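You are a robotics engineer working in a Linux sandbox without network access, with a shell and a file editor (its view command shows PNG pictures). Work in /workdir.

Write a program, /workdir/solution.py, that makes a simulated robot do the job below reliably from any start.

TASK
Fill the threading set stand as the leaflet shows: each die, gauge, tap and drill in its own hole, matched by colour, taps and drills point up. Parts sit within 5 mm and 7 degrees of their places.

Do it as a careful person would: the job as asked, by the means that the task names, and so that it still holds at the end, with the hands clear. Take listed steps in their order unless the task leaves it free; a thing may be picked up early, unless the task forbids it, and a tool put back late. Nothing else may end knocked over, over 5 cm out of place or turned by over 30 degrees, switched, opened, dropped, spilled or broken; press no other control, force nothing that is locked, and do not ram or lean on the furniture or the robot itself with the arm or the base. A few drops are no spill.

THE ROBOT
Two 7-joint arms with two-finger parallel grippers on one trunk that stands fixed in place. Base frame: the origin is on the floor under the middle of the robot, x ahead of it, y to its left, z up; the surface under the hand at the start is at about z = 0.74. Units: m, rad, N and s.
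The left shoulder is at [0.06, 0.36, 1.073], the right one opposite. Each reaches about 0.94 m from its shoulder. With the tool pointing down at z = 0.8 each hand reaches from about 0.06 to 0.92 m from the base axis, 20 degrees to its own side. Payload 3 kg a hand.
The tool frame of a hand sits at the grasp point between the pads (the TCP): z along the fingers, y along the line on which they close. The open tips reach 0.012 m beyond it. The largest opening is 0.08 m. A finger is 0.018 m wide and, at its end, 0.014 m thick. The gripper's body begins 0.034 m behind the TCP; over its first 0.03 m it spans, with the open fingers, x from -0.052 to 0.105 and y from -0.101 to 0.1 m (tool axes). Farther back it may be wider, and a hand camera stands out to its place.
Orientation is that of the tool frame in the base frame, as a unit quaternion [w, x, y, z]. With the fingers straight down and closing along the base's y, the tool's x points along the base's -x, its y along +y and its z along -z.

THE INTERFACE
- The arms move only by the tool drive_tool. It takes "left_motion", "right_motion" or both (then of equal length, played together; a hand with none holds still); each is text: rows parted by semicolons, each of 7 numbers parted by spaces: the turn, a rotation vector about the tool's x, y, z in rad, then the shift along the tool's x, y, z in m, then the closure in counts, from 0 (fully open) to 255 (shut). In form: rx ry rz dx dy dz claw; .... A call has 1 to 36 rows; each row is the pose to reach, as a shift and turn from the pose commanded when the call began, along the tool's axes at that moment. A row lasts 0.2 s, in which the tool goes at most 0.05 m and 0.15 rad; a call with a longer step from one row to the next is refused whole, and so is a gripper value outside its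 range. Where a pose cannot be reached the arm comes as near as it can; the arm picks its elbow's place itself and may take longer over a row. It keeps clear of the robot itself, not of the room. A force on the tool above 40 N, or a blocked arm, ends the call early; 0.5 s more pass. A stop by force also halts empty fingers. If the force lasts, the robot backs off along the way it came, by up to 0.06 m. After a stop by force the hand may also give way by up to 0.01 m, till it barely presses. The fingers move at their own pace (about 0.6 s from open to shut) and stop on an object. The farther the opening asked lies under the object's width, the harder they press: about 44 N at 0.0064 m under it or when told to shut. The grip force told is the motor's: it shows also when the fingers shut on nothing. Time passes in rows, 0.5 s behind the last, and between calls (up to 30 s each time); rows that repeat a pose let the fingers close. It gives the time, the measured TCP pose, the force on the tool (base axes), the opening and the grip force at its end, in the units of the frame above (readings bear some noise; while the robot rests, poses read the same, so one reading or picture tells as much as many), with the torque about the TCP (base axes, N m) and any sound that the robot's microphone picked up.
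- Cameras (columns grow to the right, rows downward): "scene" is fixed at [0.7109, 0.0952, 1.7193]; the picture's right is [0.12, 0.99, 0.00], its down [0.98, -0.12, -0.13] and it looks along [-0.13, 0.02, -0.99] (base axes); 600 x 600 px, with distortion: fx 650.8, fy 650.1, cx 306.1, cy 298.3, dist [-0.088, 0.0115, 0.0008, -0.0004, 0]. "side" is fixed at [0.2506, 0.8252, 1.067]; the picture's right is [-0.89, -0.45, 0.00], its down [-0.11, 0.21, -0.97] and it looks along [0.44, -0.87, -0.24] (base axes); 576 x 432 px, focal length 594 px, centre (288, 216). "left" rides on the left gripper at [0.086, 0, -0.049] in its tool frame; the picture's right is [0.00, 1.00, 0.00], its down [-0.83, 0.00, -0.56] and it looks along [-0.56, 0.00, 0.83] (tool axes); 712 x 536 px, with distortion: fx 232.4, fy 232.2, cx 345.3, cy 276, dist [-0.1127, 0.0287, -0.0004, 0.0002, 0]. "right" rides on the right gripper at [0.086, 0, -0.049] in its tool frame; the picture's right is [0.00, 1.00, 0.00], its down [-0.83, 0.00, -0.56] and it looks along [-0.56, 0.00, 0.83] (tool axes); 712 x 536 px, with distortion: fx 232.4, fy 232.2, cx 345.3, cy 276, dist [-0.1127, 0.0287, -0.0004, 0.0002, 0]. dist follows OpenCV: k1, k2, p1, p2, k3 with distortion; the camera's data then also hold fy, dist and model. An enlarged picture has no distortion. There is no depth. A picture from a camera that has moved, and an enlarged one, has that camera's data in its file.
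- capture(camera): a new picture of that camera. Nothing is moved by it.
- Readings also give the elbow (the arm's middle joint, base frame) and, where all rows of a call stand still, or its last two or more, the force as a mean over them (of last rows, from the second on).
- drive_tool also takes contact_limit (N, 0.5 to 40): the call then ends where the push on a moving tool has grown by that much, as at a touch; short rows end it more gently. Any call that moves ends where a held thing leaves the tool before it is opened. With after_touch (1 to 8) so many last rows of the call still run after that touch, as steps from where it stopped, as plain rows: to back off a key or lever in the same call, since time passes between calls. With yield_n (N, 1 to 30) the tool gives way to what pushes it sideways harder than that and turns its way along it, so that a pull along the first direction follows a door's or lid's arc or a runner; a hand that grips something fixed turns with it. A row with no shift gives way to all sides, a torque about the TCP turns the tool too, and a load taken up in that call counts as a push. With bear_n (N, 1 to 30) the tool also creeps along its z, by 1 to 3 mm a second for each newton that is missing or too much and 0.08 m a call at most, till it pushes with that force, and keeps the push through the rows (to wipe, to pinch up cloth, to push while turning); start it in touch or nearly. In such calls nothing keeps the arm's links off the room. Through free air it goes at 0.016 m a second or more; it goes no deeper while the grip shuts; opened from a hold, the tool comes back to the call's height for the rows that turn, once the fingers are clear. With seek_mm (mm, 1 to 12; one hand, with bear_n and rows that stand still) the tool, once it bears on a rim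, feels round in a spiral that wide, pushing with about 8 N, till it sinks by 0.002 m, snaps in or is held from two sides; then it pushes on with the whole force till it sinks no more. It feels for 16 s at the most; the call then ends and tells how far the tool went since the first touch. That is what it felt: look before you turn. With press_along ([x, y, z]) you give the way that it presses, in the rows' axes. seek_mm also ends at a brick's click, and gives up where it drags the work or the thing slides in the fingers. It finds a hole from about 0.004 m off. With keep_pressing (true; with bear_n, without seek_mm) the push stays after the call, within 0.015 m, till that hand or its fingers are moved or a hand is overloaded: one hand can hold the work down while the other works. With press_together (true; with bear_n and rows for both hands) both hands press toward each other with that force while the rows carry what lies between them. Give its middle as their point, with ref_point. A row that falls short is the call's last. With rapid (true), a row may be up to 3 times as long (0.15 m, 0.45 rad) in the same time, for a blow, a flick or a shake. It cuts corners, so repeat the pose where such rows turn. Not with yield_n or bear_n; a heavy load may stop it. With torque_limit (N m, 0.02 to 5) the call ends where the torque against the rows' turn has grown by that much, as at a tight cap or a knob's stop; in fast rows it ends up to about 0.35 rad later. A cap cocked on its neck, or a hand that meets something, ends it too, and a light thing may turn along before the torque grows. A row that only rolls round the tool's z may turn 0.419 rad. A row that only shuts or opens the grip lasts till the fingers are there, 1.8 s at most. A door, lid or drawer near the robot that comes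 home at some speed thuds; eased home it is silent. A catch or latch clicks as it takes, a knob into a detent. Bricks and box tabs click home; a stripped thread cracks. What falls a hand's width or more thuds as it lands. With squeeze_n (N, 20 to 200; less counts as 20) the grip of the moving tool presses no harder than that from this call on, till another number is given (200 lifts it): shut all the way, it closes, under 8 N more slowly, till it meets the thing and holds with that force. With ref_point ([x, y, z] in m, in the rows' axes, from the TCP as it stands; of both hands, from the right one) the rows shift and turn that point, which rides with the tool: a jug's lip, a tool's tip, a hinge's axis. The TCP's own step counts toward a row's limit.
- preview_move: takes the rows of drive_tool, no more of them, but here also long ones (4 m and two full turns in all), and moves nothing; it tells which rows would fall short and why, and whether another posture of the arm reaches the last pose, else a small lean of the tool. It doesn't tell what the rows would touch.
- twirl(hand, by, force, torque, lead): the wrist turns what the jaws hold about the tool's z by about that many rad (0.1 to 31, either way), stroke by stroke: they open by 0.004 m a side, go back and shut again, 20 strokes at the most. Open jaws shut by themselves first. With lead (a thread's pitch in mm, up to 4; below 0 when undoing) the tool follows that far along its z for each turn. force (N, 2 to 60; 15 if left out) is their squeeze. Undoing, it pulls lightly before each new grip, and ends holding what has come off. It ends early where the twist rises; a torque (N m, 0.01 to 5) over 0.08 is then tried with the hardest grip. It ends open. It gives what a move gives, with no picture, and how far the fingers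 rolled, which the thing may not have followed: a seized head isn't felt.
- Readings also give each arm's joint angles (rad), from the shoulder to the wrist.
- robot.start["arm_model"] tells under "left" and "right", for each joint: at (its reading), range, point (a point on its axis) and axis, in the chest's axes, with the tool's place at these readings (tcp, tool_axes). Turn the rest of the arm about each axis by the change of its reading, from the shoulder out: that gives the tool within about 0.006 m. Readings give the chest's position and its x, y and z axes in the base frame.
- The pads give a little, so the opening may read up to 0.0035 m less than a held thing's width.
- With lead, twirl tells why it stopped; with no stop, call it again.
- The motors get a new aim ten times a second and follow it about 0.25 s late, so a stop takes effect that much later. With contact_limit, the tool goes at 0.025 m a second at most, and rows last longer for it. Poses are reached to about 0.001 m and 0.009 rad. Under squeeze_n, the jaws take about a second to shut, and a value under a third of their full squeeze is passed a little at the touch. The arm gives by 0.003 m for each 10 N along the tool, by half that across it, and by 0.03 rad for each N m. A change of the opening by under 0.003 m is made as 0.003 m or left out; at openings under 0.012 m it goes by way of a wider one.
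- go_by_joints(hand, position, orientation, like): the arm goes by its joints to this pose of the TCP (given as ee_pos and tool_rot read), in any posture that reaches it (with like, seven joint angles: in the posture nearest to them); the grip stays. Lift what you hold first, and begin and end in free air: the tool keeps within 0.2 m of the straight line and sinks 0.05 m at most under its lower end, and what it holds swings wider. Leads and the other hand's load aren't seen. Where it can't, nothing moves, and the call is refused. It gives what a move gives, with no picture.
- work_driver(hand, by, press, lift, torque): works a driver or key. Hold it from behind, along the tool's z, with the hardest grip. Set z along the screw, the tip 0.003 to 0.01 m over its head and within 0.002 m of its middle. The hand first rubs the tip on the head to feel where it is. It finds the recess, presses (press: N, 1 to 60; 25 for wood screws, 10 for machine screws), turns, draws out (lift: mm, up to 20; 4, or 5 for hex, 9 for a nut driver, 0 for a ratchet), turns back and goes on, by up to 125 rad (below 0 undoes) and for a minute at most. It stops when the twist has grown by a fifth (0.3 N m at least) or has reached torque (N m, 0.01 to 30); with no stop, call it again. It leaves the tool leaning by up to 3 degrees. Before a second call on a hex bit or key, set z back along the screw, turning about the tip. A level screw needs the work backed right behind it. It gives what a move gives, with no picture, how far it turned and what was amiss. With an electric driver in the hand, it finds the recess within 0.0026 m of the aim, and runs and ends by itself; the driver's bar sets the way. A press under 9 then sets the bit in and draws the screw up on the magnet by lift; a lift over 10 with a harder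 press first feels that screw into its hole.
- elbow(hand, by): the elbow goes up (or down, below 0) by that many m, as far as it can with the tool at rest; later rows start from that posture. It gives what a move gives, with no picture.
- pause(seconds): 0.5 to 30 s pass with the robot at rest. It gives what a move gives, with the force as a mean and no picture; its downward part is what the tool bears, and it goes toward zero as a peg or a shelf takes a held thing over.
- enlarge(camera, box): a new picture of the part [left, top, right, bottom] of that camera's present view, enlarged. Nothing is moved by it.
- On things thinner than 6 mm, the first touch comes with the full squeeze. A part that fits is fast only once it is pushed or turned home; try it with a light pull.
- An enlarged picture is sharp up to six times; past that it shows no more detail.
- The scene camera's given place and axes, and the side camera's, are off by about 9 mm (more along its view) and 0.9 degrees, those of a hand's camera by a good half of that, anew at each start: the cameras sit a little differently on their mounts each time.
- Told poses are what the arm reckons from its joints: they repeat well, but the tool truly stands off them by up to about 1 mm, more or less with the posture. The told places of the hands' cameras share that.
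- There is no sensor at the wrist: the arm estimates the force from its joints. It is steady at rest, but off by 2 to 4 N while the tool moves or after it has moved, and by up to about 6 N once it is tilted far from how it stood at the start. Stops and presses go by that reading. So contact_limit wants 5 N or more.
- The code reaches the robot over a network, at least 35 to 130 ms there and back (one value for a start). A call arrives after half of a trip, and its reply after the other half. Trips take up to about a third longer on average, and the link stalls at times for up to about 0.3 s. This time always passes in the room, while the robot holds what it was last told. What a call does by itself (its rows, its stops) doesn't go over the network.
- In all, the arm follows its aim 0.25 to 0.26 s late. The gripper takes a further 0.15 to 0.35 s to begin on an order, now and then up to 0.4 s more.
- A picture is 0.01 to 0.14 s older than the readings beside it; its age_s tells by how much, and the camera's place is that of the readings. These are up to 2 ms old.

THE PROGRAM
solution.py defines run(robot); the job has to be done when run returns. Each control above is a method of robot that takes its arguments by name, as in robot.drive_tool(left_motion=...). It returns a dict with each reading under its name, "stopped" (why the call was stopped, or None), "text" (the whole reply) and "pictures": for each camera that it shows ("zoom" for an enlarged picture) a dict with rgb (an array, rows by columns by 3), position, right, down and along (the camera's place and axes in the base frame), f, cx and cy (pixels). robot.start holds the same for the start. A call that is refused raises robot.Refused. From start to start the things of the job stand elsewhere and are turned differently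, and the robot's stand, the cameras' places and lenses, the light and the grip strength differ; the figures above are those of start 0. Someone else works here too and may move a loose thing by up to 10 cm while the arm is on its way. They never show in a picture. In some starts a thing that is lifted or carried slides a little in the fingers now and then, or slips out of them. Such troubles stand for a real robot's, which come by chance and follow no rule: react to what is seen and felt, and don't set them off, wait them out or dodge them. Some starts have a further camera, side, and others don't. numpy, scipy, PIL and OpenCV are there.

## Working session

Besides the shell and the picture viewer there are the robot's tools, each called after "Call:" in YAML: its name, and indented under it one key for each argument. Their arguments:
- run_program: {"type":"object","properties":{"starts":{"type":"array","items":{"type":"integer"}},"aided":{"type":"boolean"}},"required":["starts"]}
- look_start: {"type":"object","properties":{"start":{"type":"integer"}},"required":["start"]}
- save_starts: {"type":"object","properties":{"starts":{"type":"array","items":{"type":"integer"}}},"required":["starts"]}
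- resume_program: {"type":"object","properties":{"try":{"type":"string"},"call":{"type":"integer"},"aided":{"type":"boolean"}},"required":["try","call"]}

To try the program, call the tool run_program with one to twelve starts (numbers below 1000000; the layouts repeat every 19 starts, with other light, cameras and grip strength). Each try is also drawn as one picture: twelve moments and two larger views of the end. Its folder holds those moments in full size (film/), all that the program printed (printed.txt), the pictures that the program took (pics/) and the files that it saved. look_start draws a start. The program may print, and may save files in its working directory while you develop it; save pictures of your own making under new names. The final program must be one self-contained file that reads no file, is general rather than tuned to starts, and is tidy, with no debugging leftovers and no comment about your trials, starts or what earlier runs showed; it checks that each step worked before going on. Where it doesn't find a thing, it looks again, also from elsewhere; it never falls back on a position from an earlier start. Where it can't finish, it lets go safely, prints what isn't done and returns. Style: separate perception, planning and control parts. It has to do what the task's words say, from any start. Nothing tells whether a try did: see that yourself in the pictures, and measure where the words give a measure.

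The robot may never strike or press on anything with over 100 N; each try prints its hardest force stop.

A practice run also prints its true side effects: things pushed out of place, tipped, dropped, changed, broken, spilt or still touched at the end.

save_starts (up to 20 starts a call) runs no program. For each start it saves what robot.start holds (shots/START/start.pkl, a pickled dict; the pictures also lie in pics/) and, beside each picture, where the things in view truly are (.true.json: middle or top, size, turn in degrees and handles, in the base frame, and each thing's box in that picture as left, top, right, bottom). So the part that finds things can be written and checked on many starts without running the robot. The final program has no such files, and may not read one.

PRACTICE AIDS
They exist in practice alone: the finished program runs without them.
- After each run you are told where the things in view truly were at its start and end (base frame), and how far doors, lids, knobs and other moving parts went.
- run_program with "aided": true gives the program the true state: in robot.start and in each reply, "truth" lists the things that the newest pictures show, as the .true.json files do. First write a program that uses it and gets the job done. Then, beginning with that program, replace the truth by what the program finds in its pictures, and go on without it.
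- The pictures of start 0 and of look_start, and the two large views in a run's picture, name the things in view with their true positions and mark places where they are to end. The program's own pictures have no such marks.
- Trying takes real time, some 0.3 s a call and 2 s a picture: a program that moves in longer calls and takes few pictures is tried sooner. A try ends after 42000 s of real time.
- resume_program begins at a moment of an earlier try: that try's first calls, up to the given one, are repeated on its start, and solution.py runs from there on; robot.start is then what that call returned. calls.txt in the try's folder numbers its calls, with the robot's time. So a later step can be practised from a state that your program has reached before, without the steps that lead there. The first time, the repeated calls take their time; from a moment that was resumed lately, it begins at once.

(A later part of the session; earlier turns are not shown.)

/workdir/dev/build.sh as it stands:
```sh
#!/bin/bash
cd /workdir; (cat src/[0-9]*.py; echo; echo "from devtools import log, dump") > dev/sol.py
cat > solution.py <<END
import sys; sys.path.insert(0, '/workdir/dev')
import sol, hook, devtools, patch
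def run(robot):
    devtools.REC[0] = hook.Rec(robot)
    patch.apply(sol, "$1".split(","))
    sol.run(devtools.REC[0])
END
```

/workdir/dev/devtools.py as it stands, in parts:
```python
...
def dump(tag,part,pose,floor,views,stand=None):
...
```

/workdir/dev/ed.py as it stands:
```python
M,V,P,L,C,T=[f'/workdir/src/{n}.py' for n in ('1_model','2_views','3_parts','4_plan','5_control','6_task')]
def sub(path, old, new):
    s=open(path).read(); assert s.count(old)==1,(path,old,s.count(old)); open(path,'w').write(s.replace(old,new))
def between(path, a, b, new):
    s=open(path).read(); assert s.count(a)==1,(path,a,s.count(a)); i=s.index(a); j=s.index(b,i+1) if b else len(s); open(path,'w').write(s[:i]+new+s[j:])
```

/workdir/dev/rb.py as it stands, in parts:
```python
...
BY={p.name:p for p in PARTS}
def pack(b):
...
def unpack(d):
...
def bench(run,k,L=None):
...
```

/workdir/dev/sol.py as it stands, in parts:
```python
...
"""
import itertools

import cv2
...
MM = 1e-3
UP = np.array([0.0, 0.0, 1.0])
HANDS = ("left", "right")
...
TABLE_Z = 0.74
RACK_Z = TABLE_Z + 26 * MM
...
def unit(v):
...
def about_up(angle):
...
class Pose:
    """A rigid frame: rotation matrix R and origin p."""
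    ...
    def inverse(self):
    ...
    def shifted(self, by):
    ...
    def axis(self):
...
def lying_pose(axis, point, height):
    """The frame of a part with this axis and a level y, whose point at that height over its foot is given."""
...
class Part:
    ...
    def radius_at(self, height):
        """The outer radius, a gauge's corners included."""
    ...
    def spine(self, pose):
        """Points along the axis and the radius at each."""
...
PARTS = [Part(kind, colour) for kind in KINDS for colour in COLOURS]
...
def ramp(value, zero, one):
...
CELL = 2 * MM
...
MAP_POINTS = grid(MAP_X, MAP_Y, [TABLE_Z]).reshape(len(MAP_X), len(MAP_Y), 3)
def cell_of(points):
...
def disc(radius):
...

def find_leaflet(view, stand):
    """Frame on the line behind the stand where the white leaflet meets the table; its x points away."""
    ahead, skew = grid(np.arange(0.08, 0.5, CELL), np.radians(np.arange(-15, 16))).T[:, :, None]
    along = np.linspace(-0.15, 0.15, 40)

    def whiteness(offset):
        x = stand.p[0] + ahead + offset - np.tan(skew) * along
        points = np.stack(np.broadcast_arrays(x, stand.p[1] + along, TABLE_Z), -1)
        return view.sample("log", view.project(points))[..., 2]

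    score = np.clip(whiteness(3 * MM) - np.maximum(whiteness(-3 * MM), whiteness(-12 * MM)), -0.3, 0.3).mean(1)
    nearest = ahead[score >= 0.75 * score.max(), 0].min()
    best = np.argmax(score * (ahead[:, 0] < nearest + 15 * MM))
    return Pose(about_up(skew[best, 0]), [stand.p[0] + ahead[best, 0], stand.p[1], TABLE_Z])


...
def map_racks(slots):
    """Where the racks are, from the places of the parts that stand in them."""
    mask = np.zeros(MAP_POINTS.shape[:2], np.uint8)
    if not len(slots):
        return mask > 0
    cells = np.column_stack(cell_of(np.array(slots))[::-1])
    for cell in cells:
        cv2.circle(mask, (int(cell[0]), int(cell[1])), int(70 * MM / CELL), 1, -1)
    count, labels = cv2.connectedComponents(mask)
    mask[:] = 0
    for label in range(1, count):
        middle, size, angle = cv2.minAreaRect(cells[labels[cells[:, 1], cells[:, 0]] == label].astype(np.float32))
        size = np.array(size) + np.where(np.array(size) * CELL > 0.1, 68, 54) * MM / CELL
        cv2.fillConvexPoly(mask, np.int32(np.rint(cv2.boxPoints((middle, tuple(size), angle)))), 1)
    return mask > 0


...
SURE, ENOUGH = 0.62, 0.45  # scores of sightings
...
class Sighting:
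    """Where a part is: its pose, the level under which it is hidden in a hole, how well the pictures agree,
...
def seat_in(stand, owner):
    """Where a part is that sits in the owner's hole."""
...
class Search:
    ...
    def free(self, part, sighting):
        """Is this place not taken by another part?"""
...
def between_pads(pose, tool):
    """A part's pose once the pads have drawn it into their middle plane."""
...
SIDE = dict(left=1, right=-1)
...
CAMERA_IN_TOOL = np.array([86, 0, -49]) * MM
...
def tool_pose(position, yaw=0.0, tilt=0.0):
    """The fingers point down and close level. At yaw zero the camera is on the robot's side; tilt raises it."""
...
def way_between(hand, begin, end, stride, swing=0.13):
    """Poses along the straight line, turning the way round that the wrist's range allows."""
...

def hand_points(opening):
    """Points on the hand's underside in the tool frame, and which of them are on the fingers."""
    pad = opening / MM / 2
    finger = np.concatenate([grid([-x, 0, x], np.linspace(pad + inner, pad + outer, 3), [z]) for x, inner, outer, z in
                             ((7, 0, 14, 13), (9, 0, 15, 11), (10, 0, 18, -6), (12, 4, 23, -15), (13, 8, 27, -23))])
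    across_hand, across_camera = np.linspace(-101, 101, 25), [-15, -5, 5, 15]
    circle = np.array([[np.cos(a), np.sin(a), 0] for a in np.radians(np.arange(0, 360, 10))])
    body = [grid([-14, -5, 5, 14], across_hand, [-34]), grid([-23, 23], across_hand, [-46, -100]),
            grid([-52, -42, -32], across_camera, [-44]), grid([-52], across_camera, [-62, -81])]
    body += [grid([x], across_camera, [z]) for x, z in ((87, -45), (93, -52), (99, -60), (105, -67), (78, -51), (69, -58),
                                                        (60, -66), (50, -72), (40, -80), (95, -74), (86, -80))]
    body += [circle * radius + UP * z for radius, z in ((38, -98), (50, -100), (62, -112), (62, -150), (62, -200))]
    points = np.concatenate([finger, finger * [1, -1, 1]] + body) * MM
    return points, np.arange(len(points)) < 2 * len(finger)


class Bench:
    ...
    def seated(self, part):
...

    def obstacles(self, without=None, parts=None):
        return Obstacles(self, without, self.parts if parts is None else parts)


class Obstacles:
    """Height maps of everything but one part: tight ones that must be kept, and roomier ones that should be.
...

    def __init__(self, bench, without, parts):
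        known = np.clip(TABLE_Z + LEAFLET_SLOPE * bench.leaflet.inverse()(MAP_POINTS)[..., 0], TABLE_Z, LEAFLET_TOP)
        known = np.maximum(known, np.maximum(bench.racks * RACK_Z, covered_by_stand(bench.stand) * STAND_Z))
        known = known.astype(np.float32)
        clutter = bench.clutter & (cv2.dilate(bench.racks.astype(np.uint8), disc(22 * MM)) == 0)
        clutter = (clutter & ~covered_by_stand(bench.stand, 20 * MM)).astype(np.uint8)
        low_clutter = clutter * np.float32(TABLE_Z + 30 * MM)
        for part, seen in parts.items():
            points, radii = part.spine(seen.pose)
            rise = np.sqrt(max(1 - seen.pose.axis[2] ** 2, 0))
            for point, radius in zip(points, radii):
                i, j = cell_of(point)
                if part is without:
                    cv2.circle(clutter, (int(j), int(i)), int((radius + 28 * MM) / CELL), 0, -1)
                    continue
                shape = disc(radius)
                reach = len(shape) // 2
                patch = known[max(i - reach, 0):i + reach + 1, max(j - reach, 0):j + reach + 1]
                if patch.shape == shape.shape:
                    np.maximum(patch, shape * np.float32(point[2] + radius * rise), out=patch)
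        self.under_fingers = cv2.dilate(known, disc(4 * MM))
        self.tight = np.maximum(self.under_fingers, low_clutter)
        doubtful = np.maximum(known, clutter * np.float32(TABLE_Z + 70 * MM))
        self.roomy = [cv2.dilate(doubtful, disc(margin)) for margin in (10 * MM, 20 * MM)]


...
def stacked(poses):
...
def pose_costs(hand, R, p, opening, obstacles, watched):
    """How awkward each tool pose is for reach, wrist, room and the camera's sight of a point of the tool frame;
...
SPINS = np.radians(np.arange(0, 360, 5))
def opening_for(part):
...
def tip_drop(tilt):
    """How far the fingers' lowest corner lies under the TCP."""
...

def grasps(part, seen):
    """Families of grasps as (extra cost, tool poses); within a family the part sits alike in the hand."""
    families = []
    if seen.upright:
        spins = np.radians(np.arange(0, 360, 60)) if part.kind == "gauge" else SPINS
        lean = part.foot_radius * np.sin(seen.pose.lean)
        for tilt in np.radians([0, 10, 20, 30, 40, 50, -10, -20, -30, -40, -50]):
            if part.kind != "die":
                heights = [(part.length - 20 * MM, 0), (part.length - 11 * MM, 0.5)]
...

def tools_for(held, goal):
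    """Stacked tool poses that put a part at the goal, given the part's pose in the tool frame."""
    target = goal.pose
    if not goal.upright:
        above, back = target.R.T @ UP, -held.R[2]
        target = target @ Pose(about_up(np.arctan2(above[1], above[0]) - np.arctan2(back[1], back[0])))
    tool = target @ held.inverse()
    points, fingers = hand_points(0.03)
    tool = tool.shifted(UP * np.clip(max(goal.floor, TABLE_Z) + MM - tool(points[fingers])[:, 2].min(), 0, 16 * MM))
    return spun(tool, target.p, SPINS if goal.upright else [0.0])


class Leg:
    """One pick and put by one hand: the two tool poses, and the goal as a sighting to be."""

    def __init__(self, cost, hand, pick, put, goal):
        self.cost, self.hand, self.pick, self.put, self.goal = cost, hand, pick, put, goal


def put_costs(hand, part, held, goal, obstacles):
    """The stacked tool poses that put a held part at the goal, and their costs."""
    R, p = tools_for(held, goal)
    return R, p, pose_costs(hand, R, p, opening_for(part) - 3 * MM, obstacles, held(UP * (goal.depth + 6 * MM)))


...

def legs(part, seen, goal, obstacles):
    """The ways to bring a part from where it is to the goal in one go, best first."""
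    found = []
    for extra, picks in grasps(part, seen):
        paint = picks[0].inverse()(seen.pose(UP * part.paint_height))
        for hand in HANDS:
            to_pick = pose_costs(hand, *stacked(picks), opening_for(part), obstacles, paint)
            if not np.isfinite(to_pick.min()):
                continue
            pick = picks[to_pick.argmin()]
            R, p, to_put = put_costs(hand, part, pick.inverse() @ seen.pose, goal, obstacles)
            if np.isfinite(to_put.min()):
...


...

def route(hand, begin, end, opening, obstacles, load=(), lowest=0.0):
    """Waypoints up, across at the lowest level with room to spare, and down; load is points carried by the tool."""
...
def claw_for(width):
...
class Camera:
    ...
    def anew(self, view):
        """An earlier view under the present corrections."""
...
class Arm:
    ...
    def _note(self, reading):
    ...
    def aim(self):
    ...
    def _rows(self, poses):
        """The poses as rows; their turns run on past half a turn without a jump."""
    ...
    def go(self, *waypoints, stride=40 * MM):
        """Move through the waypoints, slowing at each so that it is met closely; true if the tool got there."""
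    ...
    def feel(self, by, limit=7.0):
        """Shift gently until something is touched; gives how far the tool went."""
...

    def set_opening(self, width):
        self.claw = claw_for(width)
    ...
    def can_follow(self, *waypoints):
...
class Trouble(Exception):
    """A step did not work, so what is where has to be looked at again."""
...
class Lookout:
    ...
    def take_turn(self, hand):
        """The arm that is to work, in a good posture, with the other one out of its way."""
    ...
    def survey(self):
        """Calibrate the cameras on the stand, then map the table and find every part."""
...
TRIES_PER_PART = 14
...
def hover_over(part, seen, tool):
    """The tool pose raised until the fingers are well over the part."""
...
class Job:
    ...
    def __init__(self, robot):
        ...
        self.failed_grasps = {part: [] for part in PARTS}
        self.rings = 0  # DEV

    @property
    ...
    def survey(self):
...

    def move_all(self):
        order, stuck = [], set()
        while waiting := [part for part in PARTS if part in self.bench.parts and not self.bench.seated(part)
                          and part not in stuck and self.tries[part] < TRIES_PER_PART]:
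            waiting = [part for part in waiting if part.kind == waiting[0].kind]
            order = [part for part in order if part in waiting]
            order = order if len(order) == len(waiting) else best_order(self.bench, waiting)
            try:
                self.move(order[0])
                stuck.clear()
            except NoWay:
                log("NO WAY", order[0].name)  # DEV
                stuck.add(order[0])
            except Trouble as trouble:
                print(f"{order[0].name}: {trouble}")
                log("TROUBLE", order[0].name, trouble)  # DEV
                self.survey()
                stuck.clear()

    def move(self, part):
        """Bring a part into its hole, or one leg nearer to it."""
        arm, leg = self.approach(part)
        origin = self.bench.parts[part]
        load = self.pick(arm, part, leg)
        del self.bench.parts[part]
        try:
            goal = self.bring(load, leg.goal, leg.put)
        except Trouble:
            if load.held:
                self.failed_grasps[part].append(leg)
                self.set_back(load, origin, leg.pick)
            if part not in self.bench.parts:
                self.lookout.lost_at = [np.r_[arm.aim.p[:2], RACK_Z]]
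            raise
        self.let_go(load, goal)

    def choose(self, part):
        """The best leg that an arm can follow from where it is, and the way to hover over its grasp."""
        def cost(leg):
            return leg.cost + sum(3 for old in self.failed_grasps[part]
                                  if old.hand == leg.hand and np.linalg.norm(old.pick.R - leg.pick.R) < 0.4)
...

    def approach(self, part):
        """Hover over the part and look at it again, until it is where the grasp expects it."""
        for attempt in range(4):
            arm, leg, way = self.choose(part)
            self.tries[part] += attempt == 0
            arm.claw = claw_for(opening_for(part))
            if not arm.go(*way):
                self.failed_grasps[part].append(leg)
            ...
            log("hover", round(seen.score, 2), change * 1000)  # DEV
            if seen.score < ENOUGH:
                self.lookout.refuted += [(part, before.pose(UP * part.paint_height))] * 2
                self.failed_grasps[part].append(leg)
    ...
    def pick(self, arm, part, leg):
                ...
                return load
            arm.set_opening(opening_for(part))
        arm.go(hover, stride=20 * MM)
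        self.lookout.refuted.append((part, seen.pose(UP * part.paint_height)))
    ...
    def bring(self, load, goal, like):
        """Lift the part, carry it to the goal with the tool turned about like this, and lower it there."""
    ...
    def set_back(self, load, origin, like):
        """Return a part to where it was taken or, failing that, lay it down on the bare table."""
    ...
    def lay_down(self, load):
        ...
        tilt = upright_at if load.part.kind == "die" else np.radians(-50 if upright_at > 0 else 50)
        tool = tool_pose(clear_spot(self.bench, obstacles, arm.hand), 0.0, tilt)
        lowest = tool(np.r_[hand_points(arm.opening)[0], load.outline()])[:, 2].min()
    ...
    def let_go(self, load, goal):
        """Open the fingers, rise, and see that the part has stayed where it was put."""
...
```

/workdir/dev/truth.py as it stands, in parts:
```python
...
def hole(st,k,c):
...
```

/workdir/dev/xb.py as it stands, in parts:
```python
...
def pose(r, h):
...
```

View /workdir/v/a.png

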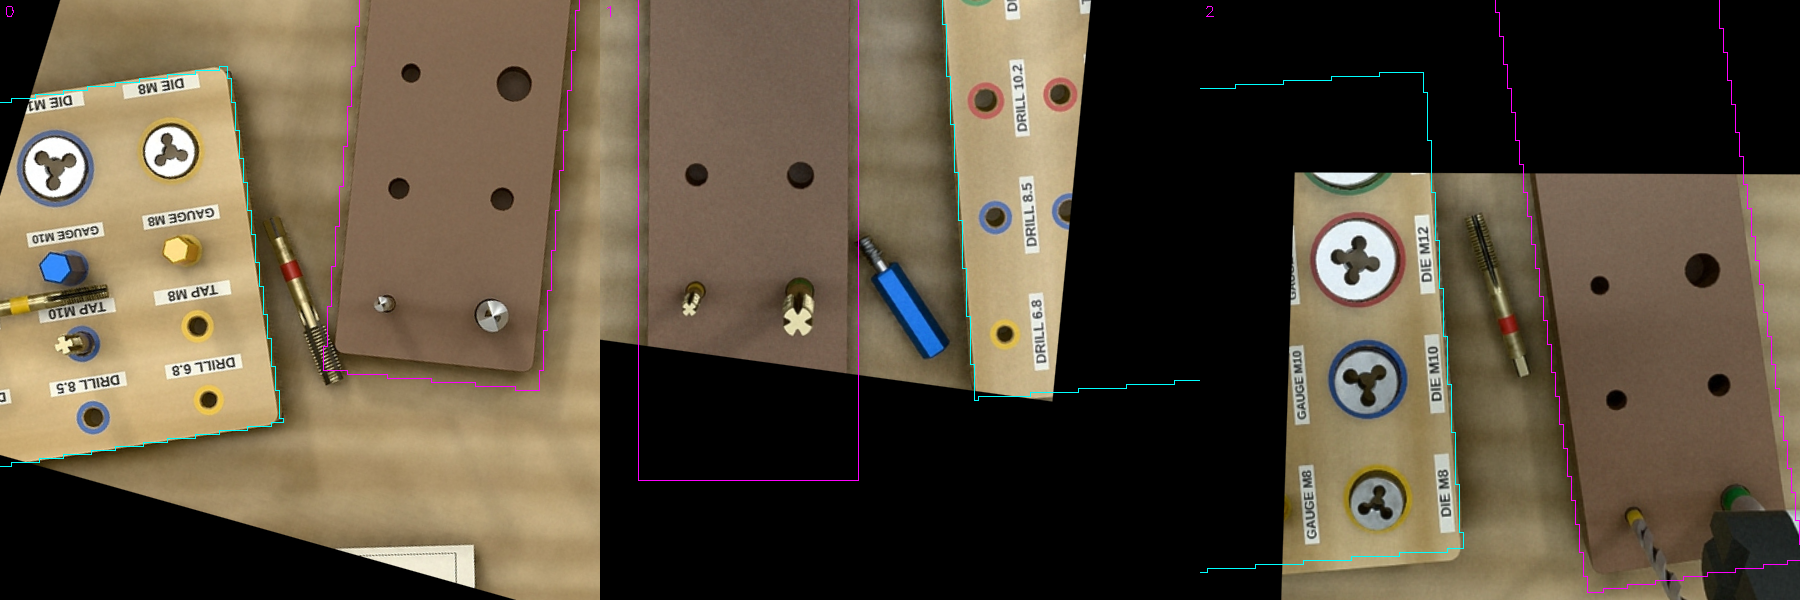

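```bash
cd /workdir/dev && cat > e11.py <<'E'
from ed import *
sub(M,'import itertools\n','import functools\nimport itertools\n')
sub(V,'''np.array(size) + np.where(np.array(size) * CELL > 0.1, 68, 54) * MM / CELL''','''np.array(size) + 49 * MM / CELL''')
sub(V,'''def find_leaflet(''','''def room_in(free):
    """How far each cell of the map is from one that is not free."""
    return cv2.distanceTransform(free.astype(np.uint8), cv2.DIST_L2, 5) * CELL


def find_leaflet(''')
sub(L,'def hand_points(opening):','@functools.lru_cache(maxsize=64)\ndef hand_points(opening):')
sub(L,'''    def obstacles(self, without=None, parts=None):
        return Obstacles(self, without, self.parts if parts is None else parts)
''','''    def obstacles(self, without=None, margin=4 * MM):
        return Obstacles(self, without, margin)

    def having(self, parts):
        """The bench as it would be with the parts at these places."""
        other = copy.copy(self)
        other.parts = parts
        return other
''')
sub(M,'import functools\n','import copy\nimport functools\n')
sub(L,'def __init__(self, bench, without, parts):','def __init__(self, bench, without, margin):')
sub(L,'''        for part, seen in parts.items():
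            points, radii = part.spine(seen.pose)
            rise''','''        for part, seen in bench.parts.items():
            points, radii = part.spine(seen.pose)
            rise''')
sub(L,'cv2.dilate(known, disc(4 * MM))','cv2.dilate(known, disc(margin))')
sub(L,'''[cv2.dilate(doubtful, disc(margin)) for margin in (10 * MM, 20 * MM)]''','''[cv2.dilate(doubtful, disc(room)) for room in (10 * MM, 20 * MM)]''')
between(L,'def grasps(part, seen):','def tools_for(','''def upright_grasps(part, seen, opening):
    """Families of grasps as (extra cost, opening, tool poses); within a family the part sits alike in the hand."""
    spins = np.radians(np.arange(0, 360, 60)) if part.kind == "gauge" else SPINS
    lean = part.foot_radius * np.sin(seen.pose.lean)
    for tilt in np.radians([0, 10, 20, 30, 40, 50, -10, -20, -30, -40, -50]):
        if part.kind != "die":
            heights = [(part.length - 20 * MM, 0), (part.length - 11 * MM, 0.5)]
        elif abs(tilt) < 0.6:
            heights = [(max(0.3 * part.length - 4 * MM * abs(tilt), 2.2 * MM, lean / 2) + tip_drop(tilt), 0)]
        else:
            heights = []
        for height, extra in heights:
            local = tool_pose(UP * height, 0, tilt)
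            eye = local(CAMERA_IN_TOOL) + UP * (60 * MM - part.paint_height)
            extra += 9 * ramp(-eye[0] / eye[2], 0.3, 0.15) * (part.kind in ("tap", "drill"))
            yield (extra + 2.5 * abs(tilt) + max(-tilt, 0), opening,
                   [seen.pose @ Pose(about_up(spin)) @ local for spin in spins])


def astride(part, seen, height, yaw, tilt):
    """The tool pose that grips a lying part at a height over its foot; the yaw counts from the part's own."""
    radius = float(part.radius_at(height)) * (0.866 if part.kind == "gauge" else 1)
    rise = max(tip_drop(tilt) - radius + 1.3 * MM, 0)
    return tool_pose(seen.pose(UP * height) + UP * rise, np.arctan2(*seen.pose.axis[1::-1]) + yaw, tilt)


def lying_grasps(part, seen):
    """The same for a lying part: from above, or slanting from its head so that it can be stood up."""
    for yaw, share in itertools.product((0, np.pi), (0.55, 0.4, 0.7, 0.25, 0.85)):
        yield 1 + abs(share - 0.55), opening_for(part), [astride(part, seen, share * part.length, yaw, 0.0)]
    for tilt, back in itertools.product((45, 38, 30), (16 * MM, 26 * MM)):
        height = max(part.length - back, part.length / 2)
        yield 1 + abs(tilt - 45) / 20, opening_for(part), [astride(part, seen, height, 0, np.radians(tilt))]


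def narrow_grasps(part, seen):
    """Many more grasps, with the fingers barely open, for a lying part that is hemmed in."""
    heights = np.linspace(0.08, 0.92, 22) * part.length
    widths = 2 * part.radius_at(heights + 12 * MM)
    for width, yaw, skew, tilt in itertools.product(np.unique(widths), (0, np.pi), np.radians([0, 13, -13, 26, -26]),
                                                    np.radians([0, 15, -15, 30, -30])):
        along = heights[widths == width]
        yield (1 + 3 * abs(skew) + abs(tilt) + 2 * np.abs(along / part.length - 0.5),
               width / np.cos(skew) + 18 * MM * np.tan(abs(skew)) + 5.5 * MM,
               [astride(part, seen, height, yaw + skew, tilt) for height in along])


class Leg:
    """One pick and put by one hand: the fingers' opening, the two tool poses, and the goal as a sighting to be."""

    def __init__(self, cost, hand, opening, pick, put=None, goal=None):
        self.cost, self.hand, self.opening, self.pick, self.put, self.goal = cost, hand, opening, pick, put, goal


def cheapest_first(legs):
    return sorted(legs, key=lambda leg: leg.cost)


def grasps(part, seen, obstacles, narrow=False):
    """Legs that have no end yet: for each hand, the best grasp of each family."""
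    if seen.upright:
        families = upright_grasps(part, seen, opening_for(part) - 5.5 * MM * narrow)
    else:
        families = narrow_grasps(part, seen) if narrow else lying_grasps(part, seen)
    found = []
    for extra, opening, tools in families:
        paint = tools[len(tools) // 2].inverse()(seen.pose(UP * part.paint_height))
        for hand in HANDS:
            costs = extra + pose_costs(hand, *stacked(tools), opening, obstacles, paint)
            if np.isfinite(costs.min()):
                found.append(Leg(costs.min(), hand, opening, tools[costs.argmin()]))
    return cheapest_first(found)[:50]


def grasps_on(bench, part, narrow=False):
    return grasps(part, bench.parts[part], bench.obstacles(part, 2 * MM if narrow else 4 * MM), narrow)


''')
between(L,'''class Leg:
    """One pick and put by one hand: the two tool poses''','def put_costs(','')
between(L,'def legs(part, seen','def route(','''def covered(goal, obstacles):
    """Does something lie over the goal's hole?"""
    return goal.depth > 0 and obstacles.under_fingers[cell_of(goal.pose.p)] > goal.floor + 2 * MM


def legs(part, seen, picks, goal, obstacles):
    """The ways to bring a part from where it is to the goal with one of these grasps, best first."""
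    found = []
    for leg in [] if covered(goal, obstacles) else picks:
        held = leg.pick.inverse() @ between_pads(seen.pose, leg.pick)
        R, p, costs = put_costs(leg.hand, part, held, goal, obstacles)
        if np.isfinite(costs.min()):
            put = Pose(R[costs.argmin()], p[costs.argmin()])
            found.append(Leg(leg.cost + costs.min(), leg.hand, leg.opening, leg.pick, put, goal))
    return cheapest_first(found)


def clear_spot(obstacles, hand):
    """The roomiest place on the bare table within easy reach of both hands, rather on this hand's side."""
    room = room_in(obstacles.roomy[0] <= TABLE_Z + MM)
    far = np.linalg.norm(MAP_POINTS - [0.48, 0.1 * SIDE[hand], TABLE_Z], axis=-1)
    return MAP_POINTS.reshape(-1, 3)[np.argmax(np.minimum(room, 0.13) - 0.4 * far)]


def stopovers(bench, part, obstacles):
    """Upright and lying places where a part can be set down on the way, to be taken anew."""
    seen = bench.parts[part]
    spot = clear_spot(obstacles, "left" if seen.pose.p[1] > 0 else "right")
    taken = [other.pose.p for other in bench.parts.values()]
    holes = [(other, seat_in(bench.stand, other)) for other in PARTS if other is not part] + list(bench.slots.items())
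    upright = [hole for other, hole in holes
               if "die" not in (part.kind, other.kind) and 0 <= other.foot_radius - part.foot_radius < 2.1 * MM
               and all(np.linalg.norm((hole.pose.p - foot)[:2]) > 8 * MM for foot in taken)]
    if part.foot_radius > 0.07 * part.length:
        upright.append(Sighting(Pose(p=spot), TABLE_Z))
    lying = [Sighting(lying_pose(about_up(angle)[:, 0], spot + UP * part.head_radius, 0.7 * part.length), 0.0)
             for angle in np.radians(np.arange(0, 360, 45)) if part.kind != "die" or not seen.upright]
    return upright, lying


def plan(bench, part, narrow=False, stopover=True):
    """First legs of the ways to get a part into its hole, best first, each with the cost of the whole way."""
    seen, obstacles, home = bench.parts[part], bench.obstacles(part), seat_in(bench.stand, part)
    first = grasps_on(bench, part, narrow)
    direct = legs(part, seen, first, home, obstacles)
    if not first or not stopover or direct and direct[0].cost < 7:
        return direct

    def by_way_of(start, picks, onward):
        found = []
        for goal, rest in onward:
            for leg in legs(part, start, picks, goal, obstacles)[:3]:
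                leg.cost += rest + (4 if goal.upright or not start.upright else 8)
                found.append(leg)
        return found

    def with_cost(goals, onward):
        found = []
        for goal in goals:
            picks = grasps(part, goal, obstacles)
            ways = legs(part, goal, picks, home, obstacles) + by_way_of(goal, picks, onward)
            if ways or narrow:
                found.append((goal, min([leg.cost for leg in ways], default=20)))
        return sorted(found, key=lambda entry: entry[1])

    upright, lying = stopovers(bench, part, obstacles)
    upright = with_cost(upright, [])
    return cheapest_first(direct + by_way_of(seen, first, upright + with_cost(lying, upright[:3])))


def best_order(bench, parts):
    """The order in which these parts stand least in each other's way; those that need a free hole come early."""
    @functools.lru_cache(maxsize=None)
    def cost(part, before):
        places = {**bench.parts, **{other: seat_in(bench.stand, other) for other in before}}
        direct = plan(bench.having(places), part, stopover=False)
        return direct[0].cost if direct else 12 + 3 * len(before)

    order = min(itertools.permutations(parts),
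                key=lambda order: sum(cost(part, frozenset(order[:k])) for k, part in enumerate(order)))
    return sorted(order, key=lambda part: bench.parts[part].floor > 0)


def drags(bench, part):
    """Ways to draw a part over the table into the open with the shut fingertips on top of it, as legs."""
    seen, obstacles = bench.parts[part], bench.obstacles(part, 2 * MM)
    points, radii = part.spine(seen.pose)
    if (points[:, 2] - radii * (not seen.upright)).min() > TABLE_Z + 6 * MM or seen.upright and part.kind != "die":
        return []
    tops = points[-1:] if seen.upright else (points + UP * radii[:, None])[np.int32(np.array([0.3, 0.5, 0.7]) * len(points))]
    passage, room = (room_in(heights < TABLE_Z + 5 * MM) for heights in (obstacles.under_fingers, obstacles.roomy[0]))
    found = []
    for top, heading in itertools.product(tops, SPINS):
        shifts = np.arange(0, 0.25, 0.01)[:, None] * about_up(heading)[:, 0]
        sideways = abs(np.cross(unit(shifts[1]), seen.pose.axis)[2]) * (part.kind != "gauge")  # that way it rolls
        arrived = room[cell_of(points.mean(0) + shifts)] > 45 * MM
        shifts = shifts[:max(arrived.argmax(), 3) + 1]
        if sideways > 0.6 or not arrived.any() or passage[cell_of(top + shifts[2:])].min() <= max(radii[0] - 5 * MM, 0):
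            continue
        for quarter, tilt in itertools.product(range(4), np.radians([0, 12, -12, 24, -24])):
            tool = tool_pose(top, heading + quarter * np.pi / 2, tilt) @ Pose(p=-UP * 13 * MM)
            for hand in HANDS:
                costs = pose_costs(hand, np.array([tool.R] * len(shifts)), tool.p + shifts, 0.0, obstacles, UP * 13 * MM)
                cost = costs.mean() + abs(tilt) + 10 * np.linalg.norm(shifts[-1]) * (1 + 4 * sideways)
                if np.isfinite(cost):
                    found.append(Leg(cost, hand, 0.0, tool, tool.shifted(shifts[-1])))
    return cheapest_first(found)


def in_the_way(bench, part, possible):
    """The few parts without which possible(bench, part) holds; None if even moving them all would not do."""
    kept = {part: bench.parts[part]}
    if not possible(bench.having(kept), part):
        return None
    middle = kept[part].pose(UP * part.length / 2)
    for other in sorted(bench.parts, key=lambda other: -np.linalg.norm((bench.parts[other].pose.p - middle)[:2])):
        if other is not part and possible(bench.having({**kept, other: bench.parts[other]}), part):
            kept[other] = bench.parts[other]
    return [other for other in bench.parts if other not in kept]


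def can_take_and_seat(bench, part):
    home, obstacles = seat_in(bench.stand, part), bench.obstacles(part)
    return grasps_on(bench, part) and not covered(home, obstacles) and grasps(part, home, obstacles)


def can_just_take(bench, part):
    return grasps_on(bench, part, narrow=True)


def ways_aside(bench, blocker, helps):
    """Legs that take a part to a stopover; helps tells whether a place is out of the way."""
    obstacles, picks = bench.obstacles(blocker), grasps_on(bench, blocker) or can_just_take(bench, blocker)
    for goals in stopovers(bench, blocker, obstacles):
        found = [legs(blocker, bench.parts[blocker], picks, goal, obstacles)[:3] for goal in goals]
        found = [leg for ways in found if ways and helps(ways[0].goal) for leg in ways]
        if found:
            return cheapest_first(found)
    return []


''')
sub(C,'''    def set_opening(self, width):''','''    def wipe(self, by):
        """Shift while bearing down on what the fingertips touch."""
        begin = self.aim
        poses = [begin] * 3 + way_between(self.hand, begin, begin.shifted(by), 8 * MM)
        self._note(self.robot.drive_tool(**self._rows(poses), bear_n=8, press_along=(-UP @ begin.R).tolist()))
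        self._told_aim = self._told

    def set_opening(self, width):''')
between(T,'    def move_all(self):','    def approach(self','''    def move_all(self):
        """Work through the parts. One that cannot be had is left until the others are done, and then tried harder."""
        order, stuck, patience = [], set(), 2
        while True:
            left = [part for part in PARTS if part in self.bench.parts and not self.bench.seated(part)
                    and self.tries[part] < TRIES_PER_PART]
            waiting = [part for part in left if part not in stuck]
            if not waiting:
                if not left or patience == len(PARTS):
                    return
                stuck, patience = set(), len(PARTS)
                continue
            waiting = [part for part in waiting if part.kind == waiting[0].kind]
            order = [part for part in order if part in waiting]
            order = order if len(order) == len(waiting) else best_order(self.bench, waiting)
            try:
                self.work_on(order[0], patience)
                stuck.clear()
            except NoWay:
                log("NO WAY", order[0].name)  # DEV
                stuck.add(order[0])
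            except Trouble as trouble:
                print(f"{self.at_work.name}: {trouble}")
                log("TROUBLE", self.at_work.name, trouble)  # DEV
                self.survey()
                stuck, order = set(), []

    def work_on(self, part, patience):
        """Bring a part into its hole, or one leg nearer to it. If it is hemmed in, make room first."""
        def ways_home():
            return plan(self.bench, part) or len(self.failed_grasps[part]) < 3 and plan(self.bench, part, True) or []

        while self.tries[part] < TRIES_PER_PART:
            try:
                return self.move(part, ways_home)
            except NoWay:
                self.make_room(part, patience)
                self.tries[part] += 1

    def make_room(self, part, patience):
        """Move aside one of the parts that are in the way, if they are so few, or draw this one into the open."""
        for possible in (can_take_and_seat, can_just_take, drags):
            blockers = in_the_way(self.bench, part, possible)
            log("room", part.name, possible.__name__, blockers and [other.name for other in blockers])  # DEV
            if blockers is None or len(blockers) > patience:
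                continue
            if not blockers and possible is drags:
                return self.drag(part)
            rest = {other: seen for other, seen in self.bench.parts.items() if other not in blockers}
            for blocker in blockers:
                def helps(goal):
                    return possible(self.bench.having({**rest, blocker: goal}), part)

                with contextlib.suppress(NoWay):
                    return self.move(blocker, lambda: ways_aside(self.bench, blocker, helps))
        raise NoWay

    def drag(self, part):
        arm, leg, way = self.choose(part, drags(self.bench, part))
        arm.claw = claw_for(0)
        if arm.go(*way):
            arm.feel(-UP * (arm.aim.p[2] - leg.pick.p[2] + 3 * MM), limit=6)
            log("DRAG", leg.pick.p * 1000, (leg.put.p - leg.pick.p) * 1000, (arm.aim.p - leg.pick.p) * 1000)  # DEV
            arm.wipe(leg.put.p - leg.pick.p)
            log("dragged", (arm.aim.p - leg.put.p) * 1000, arm.force)  # DEV
            arm.go(arm.aim.shifted(UP * 30 * MM), stride=10 * MM)
        self.lookout.lost_at = [np.r_[arm.aim.p[:2], RACK_Z]]
        self.survey()
        if part not in self.bench.parts:
            raise Trouble("it was lost from sight")

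    def move(self, part, ways):
        """Take a part along the best of the legs that ways() gives."""
        self.at_work = part
        arm, leg = self.approach(part, ways)
        origin = self.bench.parts[part]
        load = self.pick(arm, part, leg)
        del self.bench.parts[part]
        try:
            goal = self.bring(load, leg.goal, leg.put)
        except Trouble:
            if load.held:
                self.failed_grasps[part].append(leg)
                self.set_back(load, origin, leg.pick)
            if part not in self.bench.parts:
                self.lookout.lost_at = [np.r_[arm.aim.p[:2], RACK_Z]]
            raise
        self.let_go(load, goal)

    def choose(self, part, options):
        """The best of these legs that an arm can follow from where it is, and the way to hover over its grasp."""
        def cost(leg):
            return leg.cost + sum(3 for old in self.failed_grasps[part]
                                  if old.hand == leg.hand and np.linalg.norm(old.pick.R - leg.pick.R) < 0.4)

        obstacles, seen = self.bench.obstacles(), self.bench.parts[part]
        for leg in sorted(options, key=cost)[:20]:
            arm = self.lookout.take_turn(leg.hand)
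            way = route(leg.hand, arm.aim, hover_over(part, seen, leg.pick), 0.08, obstacles, lowest=TABLE_Z + 0.16)
            if arm.can_follow(*way, leg.pick, leg.pick.shifted(UP * 0.05), leg.put.shifted(UP * 0.05), leg.put):
                log("leg", part.name, leg.hand, round(leg.cost, 1), "tilt", round(np.degrees(np.arcsin(leg.pick.R[2, 0]))), "NARROW" * int(leg.opening != opening_for(part)), "" if not leg.goal or leg.goal.hole_of is part else "VIA %s" % (leg.goal.hole_of.name if leg.goal.hole_of else leg.goal.pose.p if leg.goal.upright else leg.goal.pose.axis))  # DEV
                return arm, leg, way
            log("cannot follow", leg.hand, round(leg.cost, 1))  # DEV
        raise NoWay

''')
sub(M,'import copy\n','import contextlib\nimport copy\n')
sub(T,'def approach(self, part):','def approach(self, part, ways):')
sub(T,'arm, leg, way = self.choose(part)\n','arm, leg, way = self.choose(part, ways())\n')
sub(T,'''            arm.claw = claw_for(opening_for(part))
            if not arm.go(*way):''','''            arm.claw = claw_for(leg.opening)
            if not arm.go(*way):''')
sub(T,'''            if seen.score < ENOUGH:
                self.lookout.refuted +=''','''            if seen.score < ENOUGH and before.score > ENOUGH + 0.1 and self.failed_grasps[part] and not before.upright:
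                return arm, leg  # it has been found here twice, so it is only hidden from this side
            if seen.score < ENOUGH:
                self.lookout.refuted +=''')
sub(T,'''            arm.set_opening(opening_for(part))
        arm.go(hover''','''            arm.set_opening(leg.opening)
        arm.go(hover''')
sub(T,'clear_spot(self.bench, obstacles, arm.hand)','clear_spot(obstacles, arm.hand)')
sub(T,'''        self.rings = 0  # DEV
''','''        self.at_work = None
        self.rings = 0  # DEV
''')
E
python e11.py && cd .. && bash dev/build.sh drop && cd dev && cat > t49.py <<'E'
from fallen import *
import time
def fix(b): b.racks=map_racks([s.pose.p for s in b.slots.values()]); return b
todo=[(c,fix(unpack(pickle.load(open(f'cases_b/022_start{c}.pkl','rb')))),BY[pickle.load(open(f'cases/022_start{c}.pkl','rb'))['name']]) for c in ['1_4553','2_1111','2_596','2_726','4_1076','4_649','4_947','6_1008','6_1260']]
if os.path.exists('/tmp/b18.pkl'): todo.append(('18',fix(unpack(pickle.load(open('/tmp/b18.pkl','rb')))),BY['red die']))
for c,b,part in todo:
    if sys.argv[1:] and c not in sys.argv[1:]: continue
    t0=time.time(); n=plan(b,part); w=plan(b,part,True)
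    print(c,part.name,'normal',len(n),'narrow',len(w),w and '%.1f'%w[0].cost,'%.0fs'%(time.time()-t0))
    for f in (can_take_and_seat,can_just_take,drags):
        t0=time.time(); x=in_the_way(b,part,f); print('    ',f.__name__,x and [p.name for p in x],'%.0fs'%(time.time()-t0),flush=True)
E
python - <<'E'
import sys; sys.path.insert(0,'/workdir/dev')
from rb import *
import os
for k in (0,1):
    f=f'/tmp/bench_018_start18_{k}.pkl'
    if os.path.exists(f): os.remove(f)
pickle.dump(pack(bench('018_start18',1)),open('/tmp/b18.pkl','wb'))
E
python t49.py
```

```text
1_4553 yellow drill normal 0 narrow 22 11.2 2s
     can_take_and_seat ['blue drill', 'blue tap'] 3s
     can_just_take [] 2s
     drags None 0s
2_1111 red drill normal 0 narrow 0 [] 0s
     can_take_and_seat ['red gauge', 'blue drill'] 2s
     can_just_take ['blue drill'] 2s
     drags None 0s
2_596 yellow tap normal 0 narrow 23 12.2 1s
     can_take_and_seat ['blue gauge'] 3s
     can_just_take [] 2s
     drags None 0s
2_726 red tap normal 0 narrow 0 [] 0s
     can_take_and_seat None 0s
     can_just_take None 0s
     drags ['yellow drill'] 3s
4_1076 red drill normal 0 narrow 24 8.5 1s
     can_take_and_seat ['green tap', 'blue tap'] 3s
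     can_just_take [] 2s
     drags None 0s
4_649 blue gauge normal 0 narrow 0 [] 0s
     can_take_and_seat None 0s
     can_just_take None 0s
     drags ['blue drill', 'green tap'] 3s
4_947 red tap normal 0 narrow 0 [] 0s
     can_take_and_seat None 0s
     can_just_take None 0s
     drags [] 7s
6_1008 blue tap normal 14 narrow 24 9.5 3s
     can_take_and_seat [] 3s
     can_just_take [] 2s
     drags None 0s
6_1260 blue drill normal 0 narrow 24 8.0 2s
     can_take_and_seat None 0s
     can_just_take [] 2s
     drags None 0s
18 red die normal 0 narrow 0 [] 0s
     can_take_and_seat None 0s
     can_just_take None 0s
     drags [] 4s
```

```bash
cd /workdir && ls && wc -l src/*.py && cat dev/build.sh && cat dev/patch.py
```

```text
dev
pics
runs
shots
solution.py
src
src_c3
src_c4
src_c5
src_c6
src_c7
start0
v
   251 src/1_model.py
   320 src/2_views.py
   420 src/3_parts.py
   476 src/4_plan.py
   194 src/5_control.py
   619 src/6_task.py
  2280 total
#!/bin/bash
cd /workdir; (cat src/[0-9]*.py; echo; echo "from devtools import log, dump") > dev/sol.py
cat > solution.py <<END
import sys; sys.path.insert(0, '/workdir/dev')
import sol, hook, devtools, patch
def run(robot):
    devtools.REC[0] = hook.Rec(robot)
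    patch.apply(sol, "$1".split(","))
    sol.run(devtools.REC[0])
END
"""Development-only changes of behaviour."""
import pickle, numpy as np, devtools
def pack(b):
    return dict(stand=(b.stand.R,b.stand.p),leaflet=(b.leaflet.R,b.leaflet.p),clutter=b.clutter,racks=b.racks,slots={p.name:(s.pose.R,s.pose.p) for p,s in b.slots.items()},
      parts={p.name:(s.pose.R,s.pose.p,s.floor,s.score,s.hole_of and s.hole_of.name) for p,s in b.parts.items()})
def apply(sol, names):
    survey=sol.Lookout.survey
    def saved(self):
        survey(self); pickle.dump(pack(self.bench),open('bench_%d.pkl'%devtools.REC[0].n,'wb'))
    sol.Lookout.survey=saved
    if 'inspect' in names:
        init=sol.Load.__init__
        def forced(self,arm,part,seen):
            init(self,arm,part,seen); self.in_doubt=part.kind!='die'
        sol.Load.__init__=forced
    if 'aside' in names:
        steer=sol.Job.steer; rng=np.random.default_rng(1); done=set()
        def off(self,load,goal,gap):
            ok=steer(self,load,goal,gap)
            if ok and gap==sol.GAPS[-1] and load.part not in done:
                done.add(load.part); a=rng.uniform(0,7); d=np.array([np.cos(a),np.sin(a),0])*rng.uniform(1.5,3)*1e-3
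                devtools.log('ASIDE',d*1000); load.arm.go(load.arm.aim.shifted(d))
            return ok
        sol.Job.steer=off
    if 'drop' in names:
        carry=sol.Job.carry; rows=sol.Arm._rows; drive=sol.Arm._drive
        rng=np.random.default_rng(int(abs(devtools.REC[0].start['left_ee_pos'][0])*1e4)+len(names))
        todo={sol.PARTS[k] for k in [rng.integers(4),rng.integers(4,8),rng.integers(8,12),rng.integers(12,16),*rng.integers(0,16,2)]}
        def dropping(self,load,goal,like):
            arm=load.arm
            if load.part in todo:
                todo.discard(load.part)
                def cut(poses,**o):
                    del arm._drive
                    k=int(rng.uniform(0.05,0.9)*min(len(poses),20)); poses=poses[:k+2]
                    def opened(p):
                        (key,text),=rows(arm,p).items(); R=text.split(';')
                        return {key:';'.join(r if i<k-1 else r.rsplit(' ',1)[0]+' %d'%sol.claw_for(sol.opening_for(load.part)) for i,r in enumerate(R))}
                    arm._rows=opened; drive(arm,poses); del arm._rows
                    arm.set_opening(sol.opening_for(load.part)); arm.go(arm.aim.shifted(sol.UP*.05)); arm.set_opening(0)
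                    devtools.log('DROPPED',load.part.name,arm.aim.p*1000); return False
                arm._drive=cut
            return carry(self,load,goal,like)
        sol.Job.carry=dropping
```

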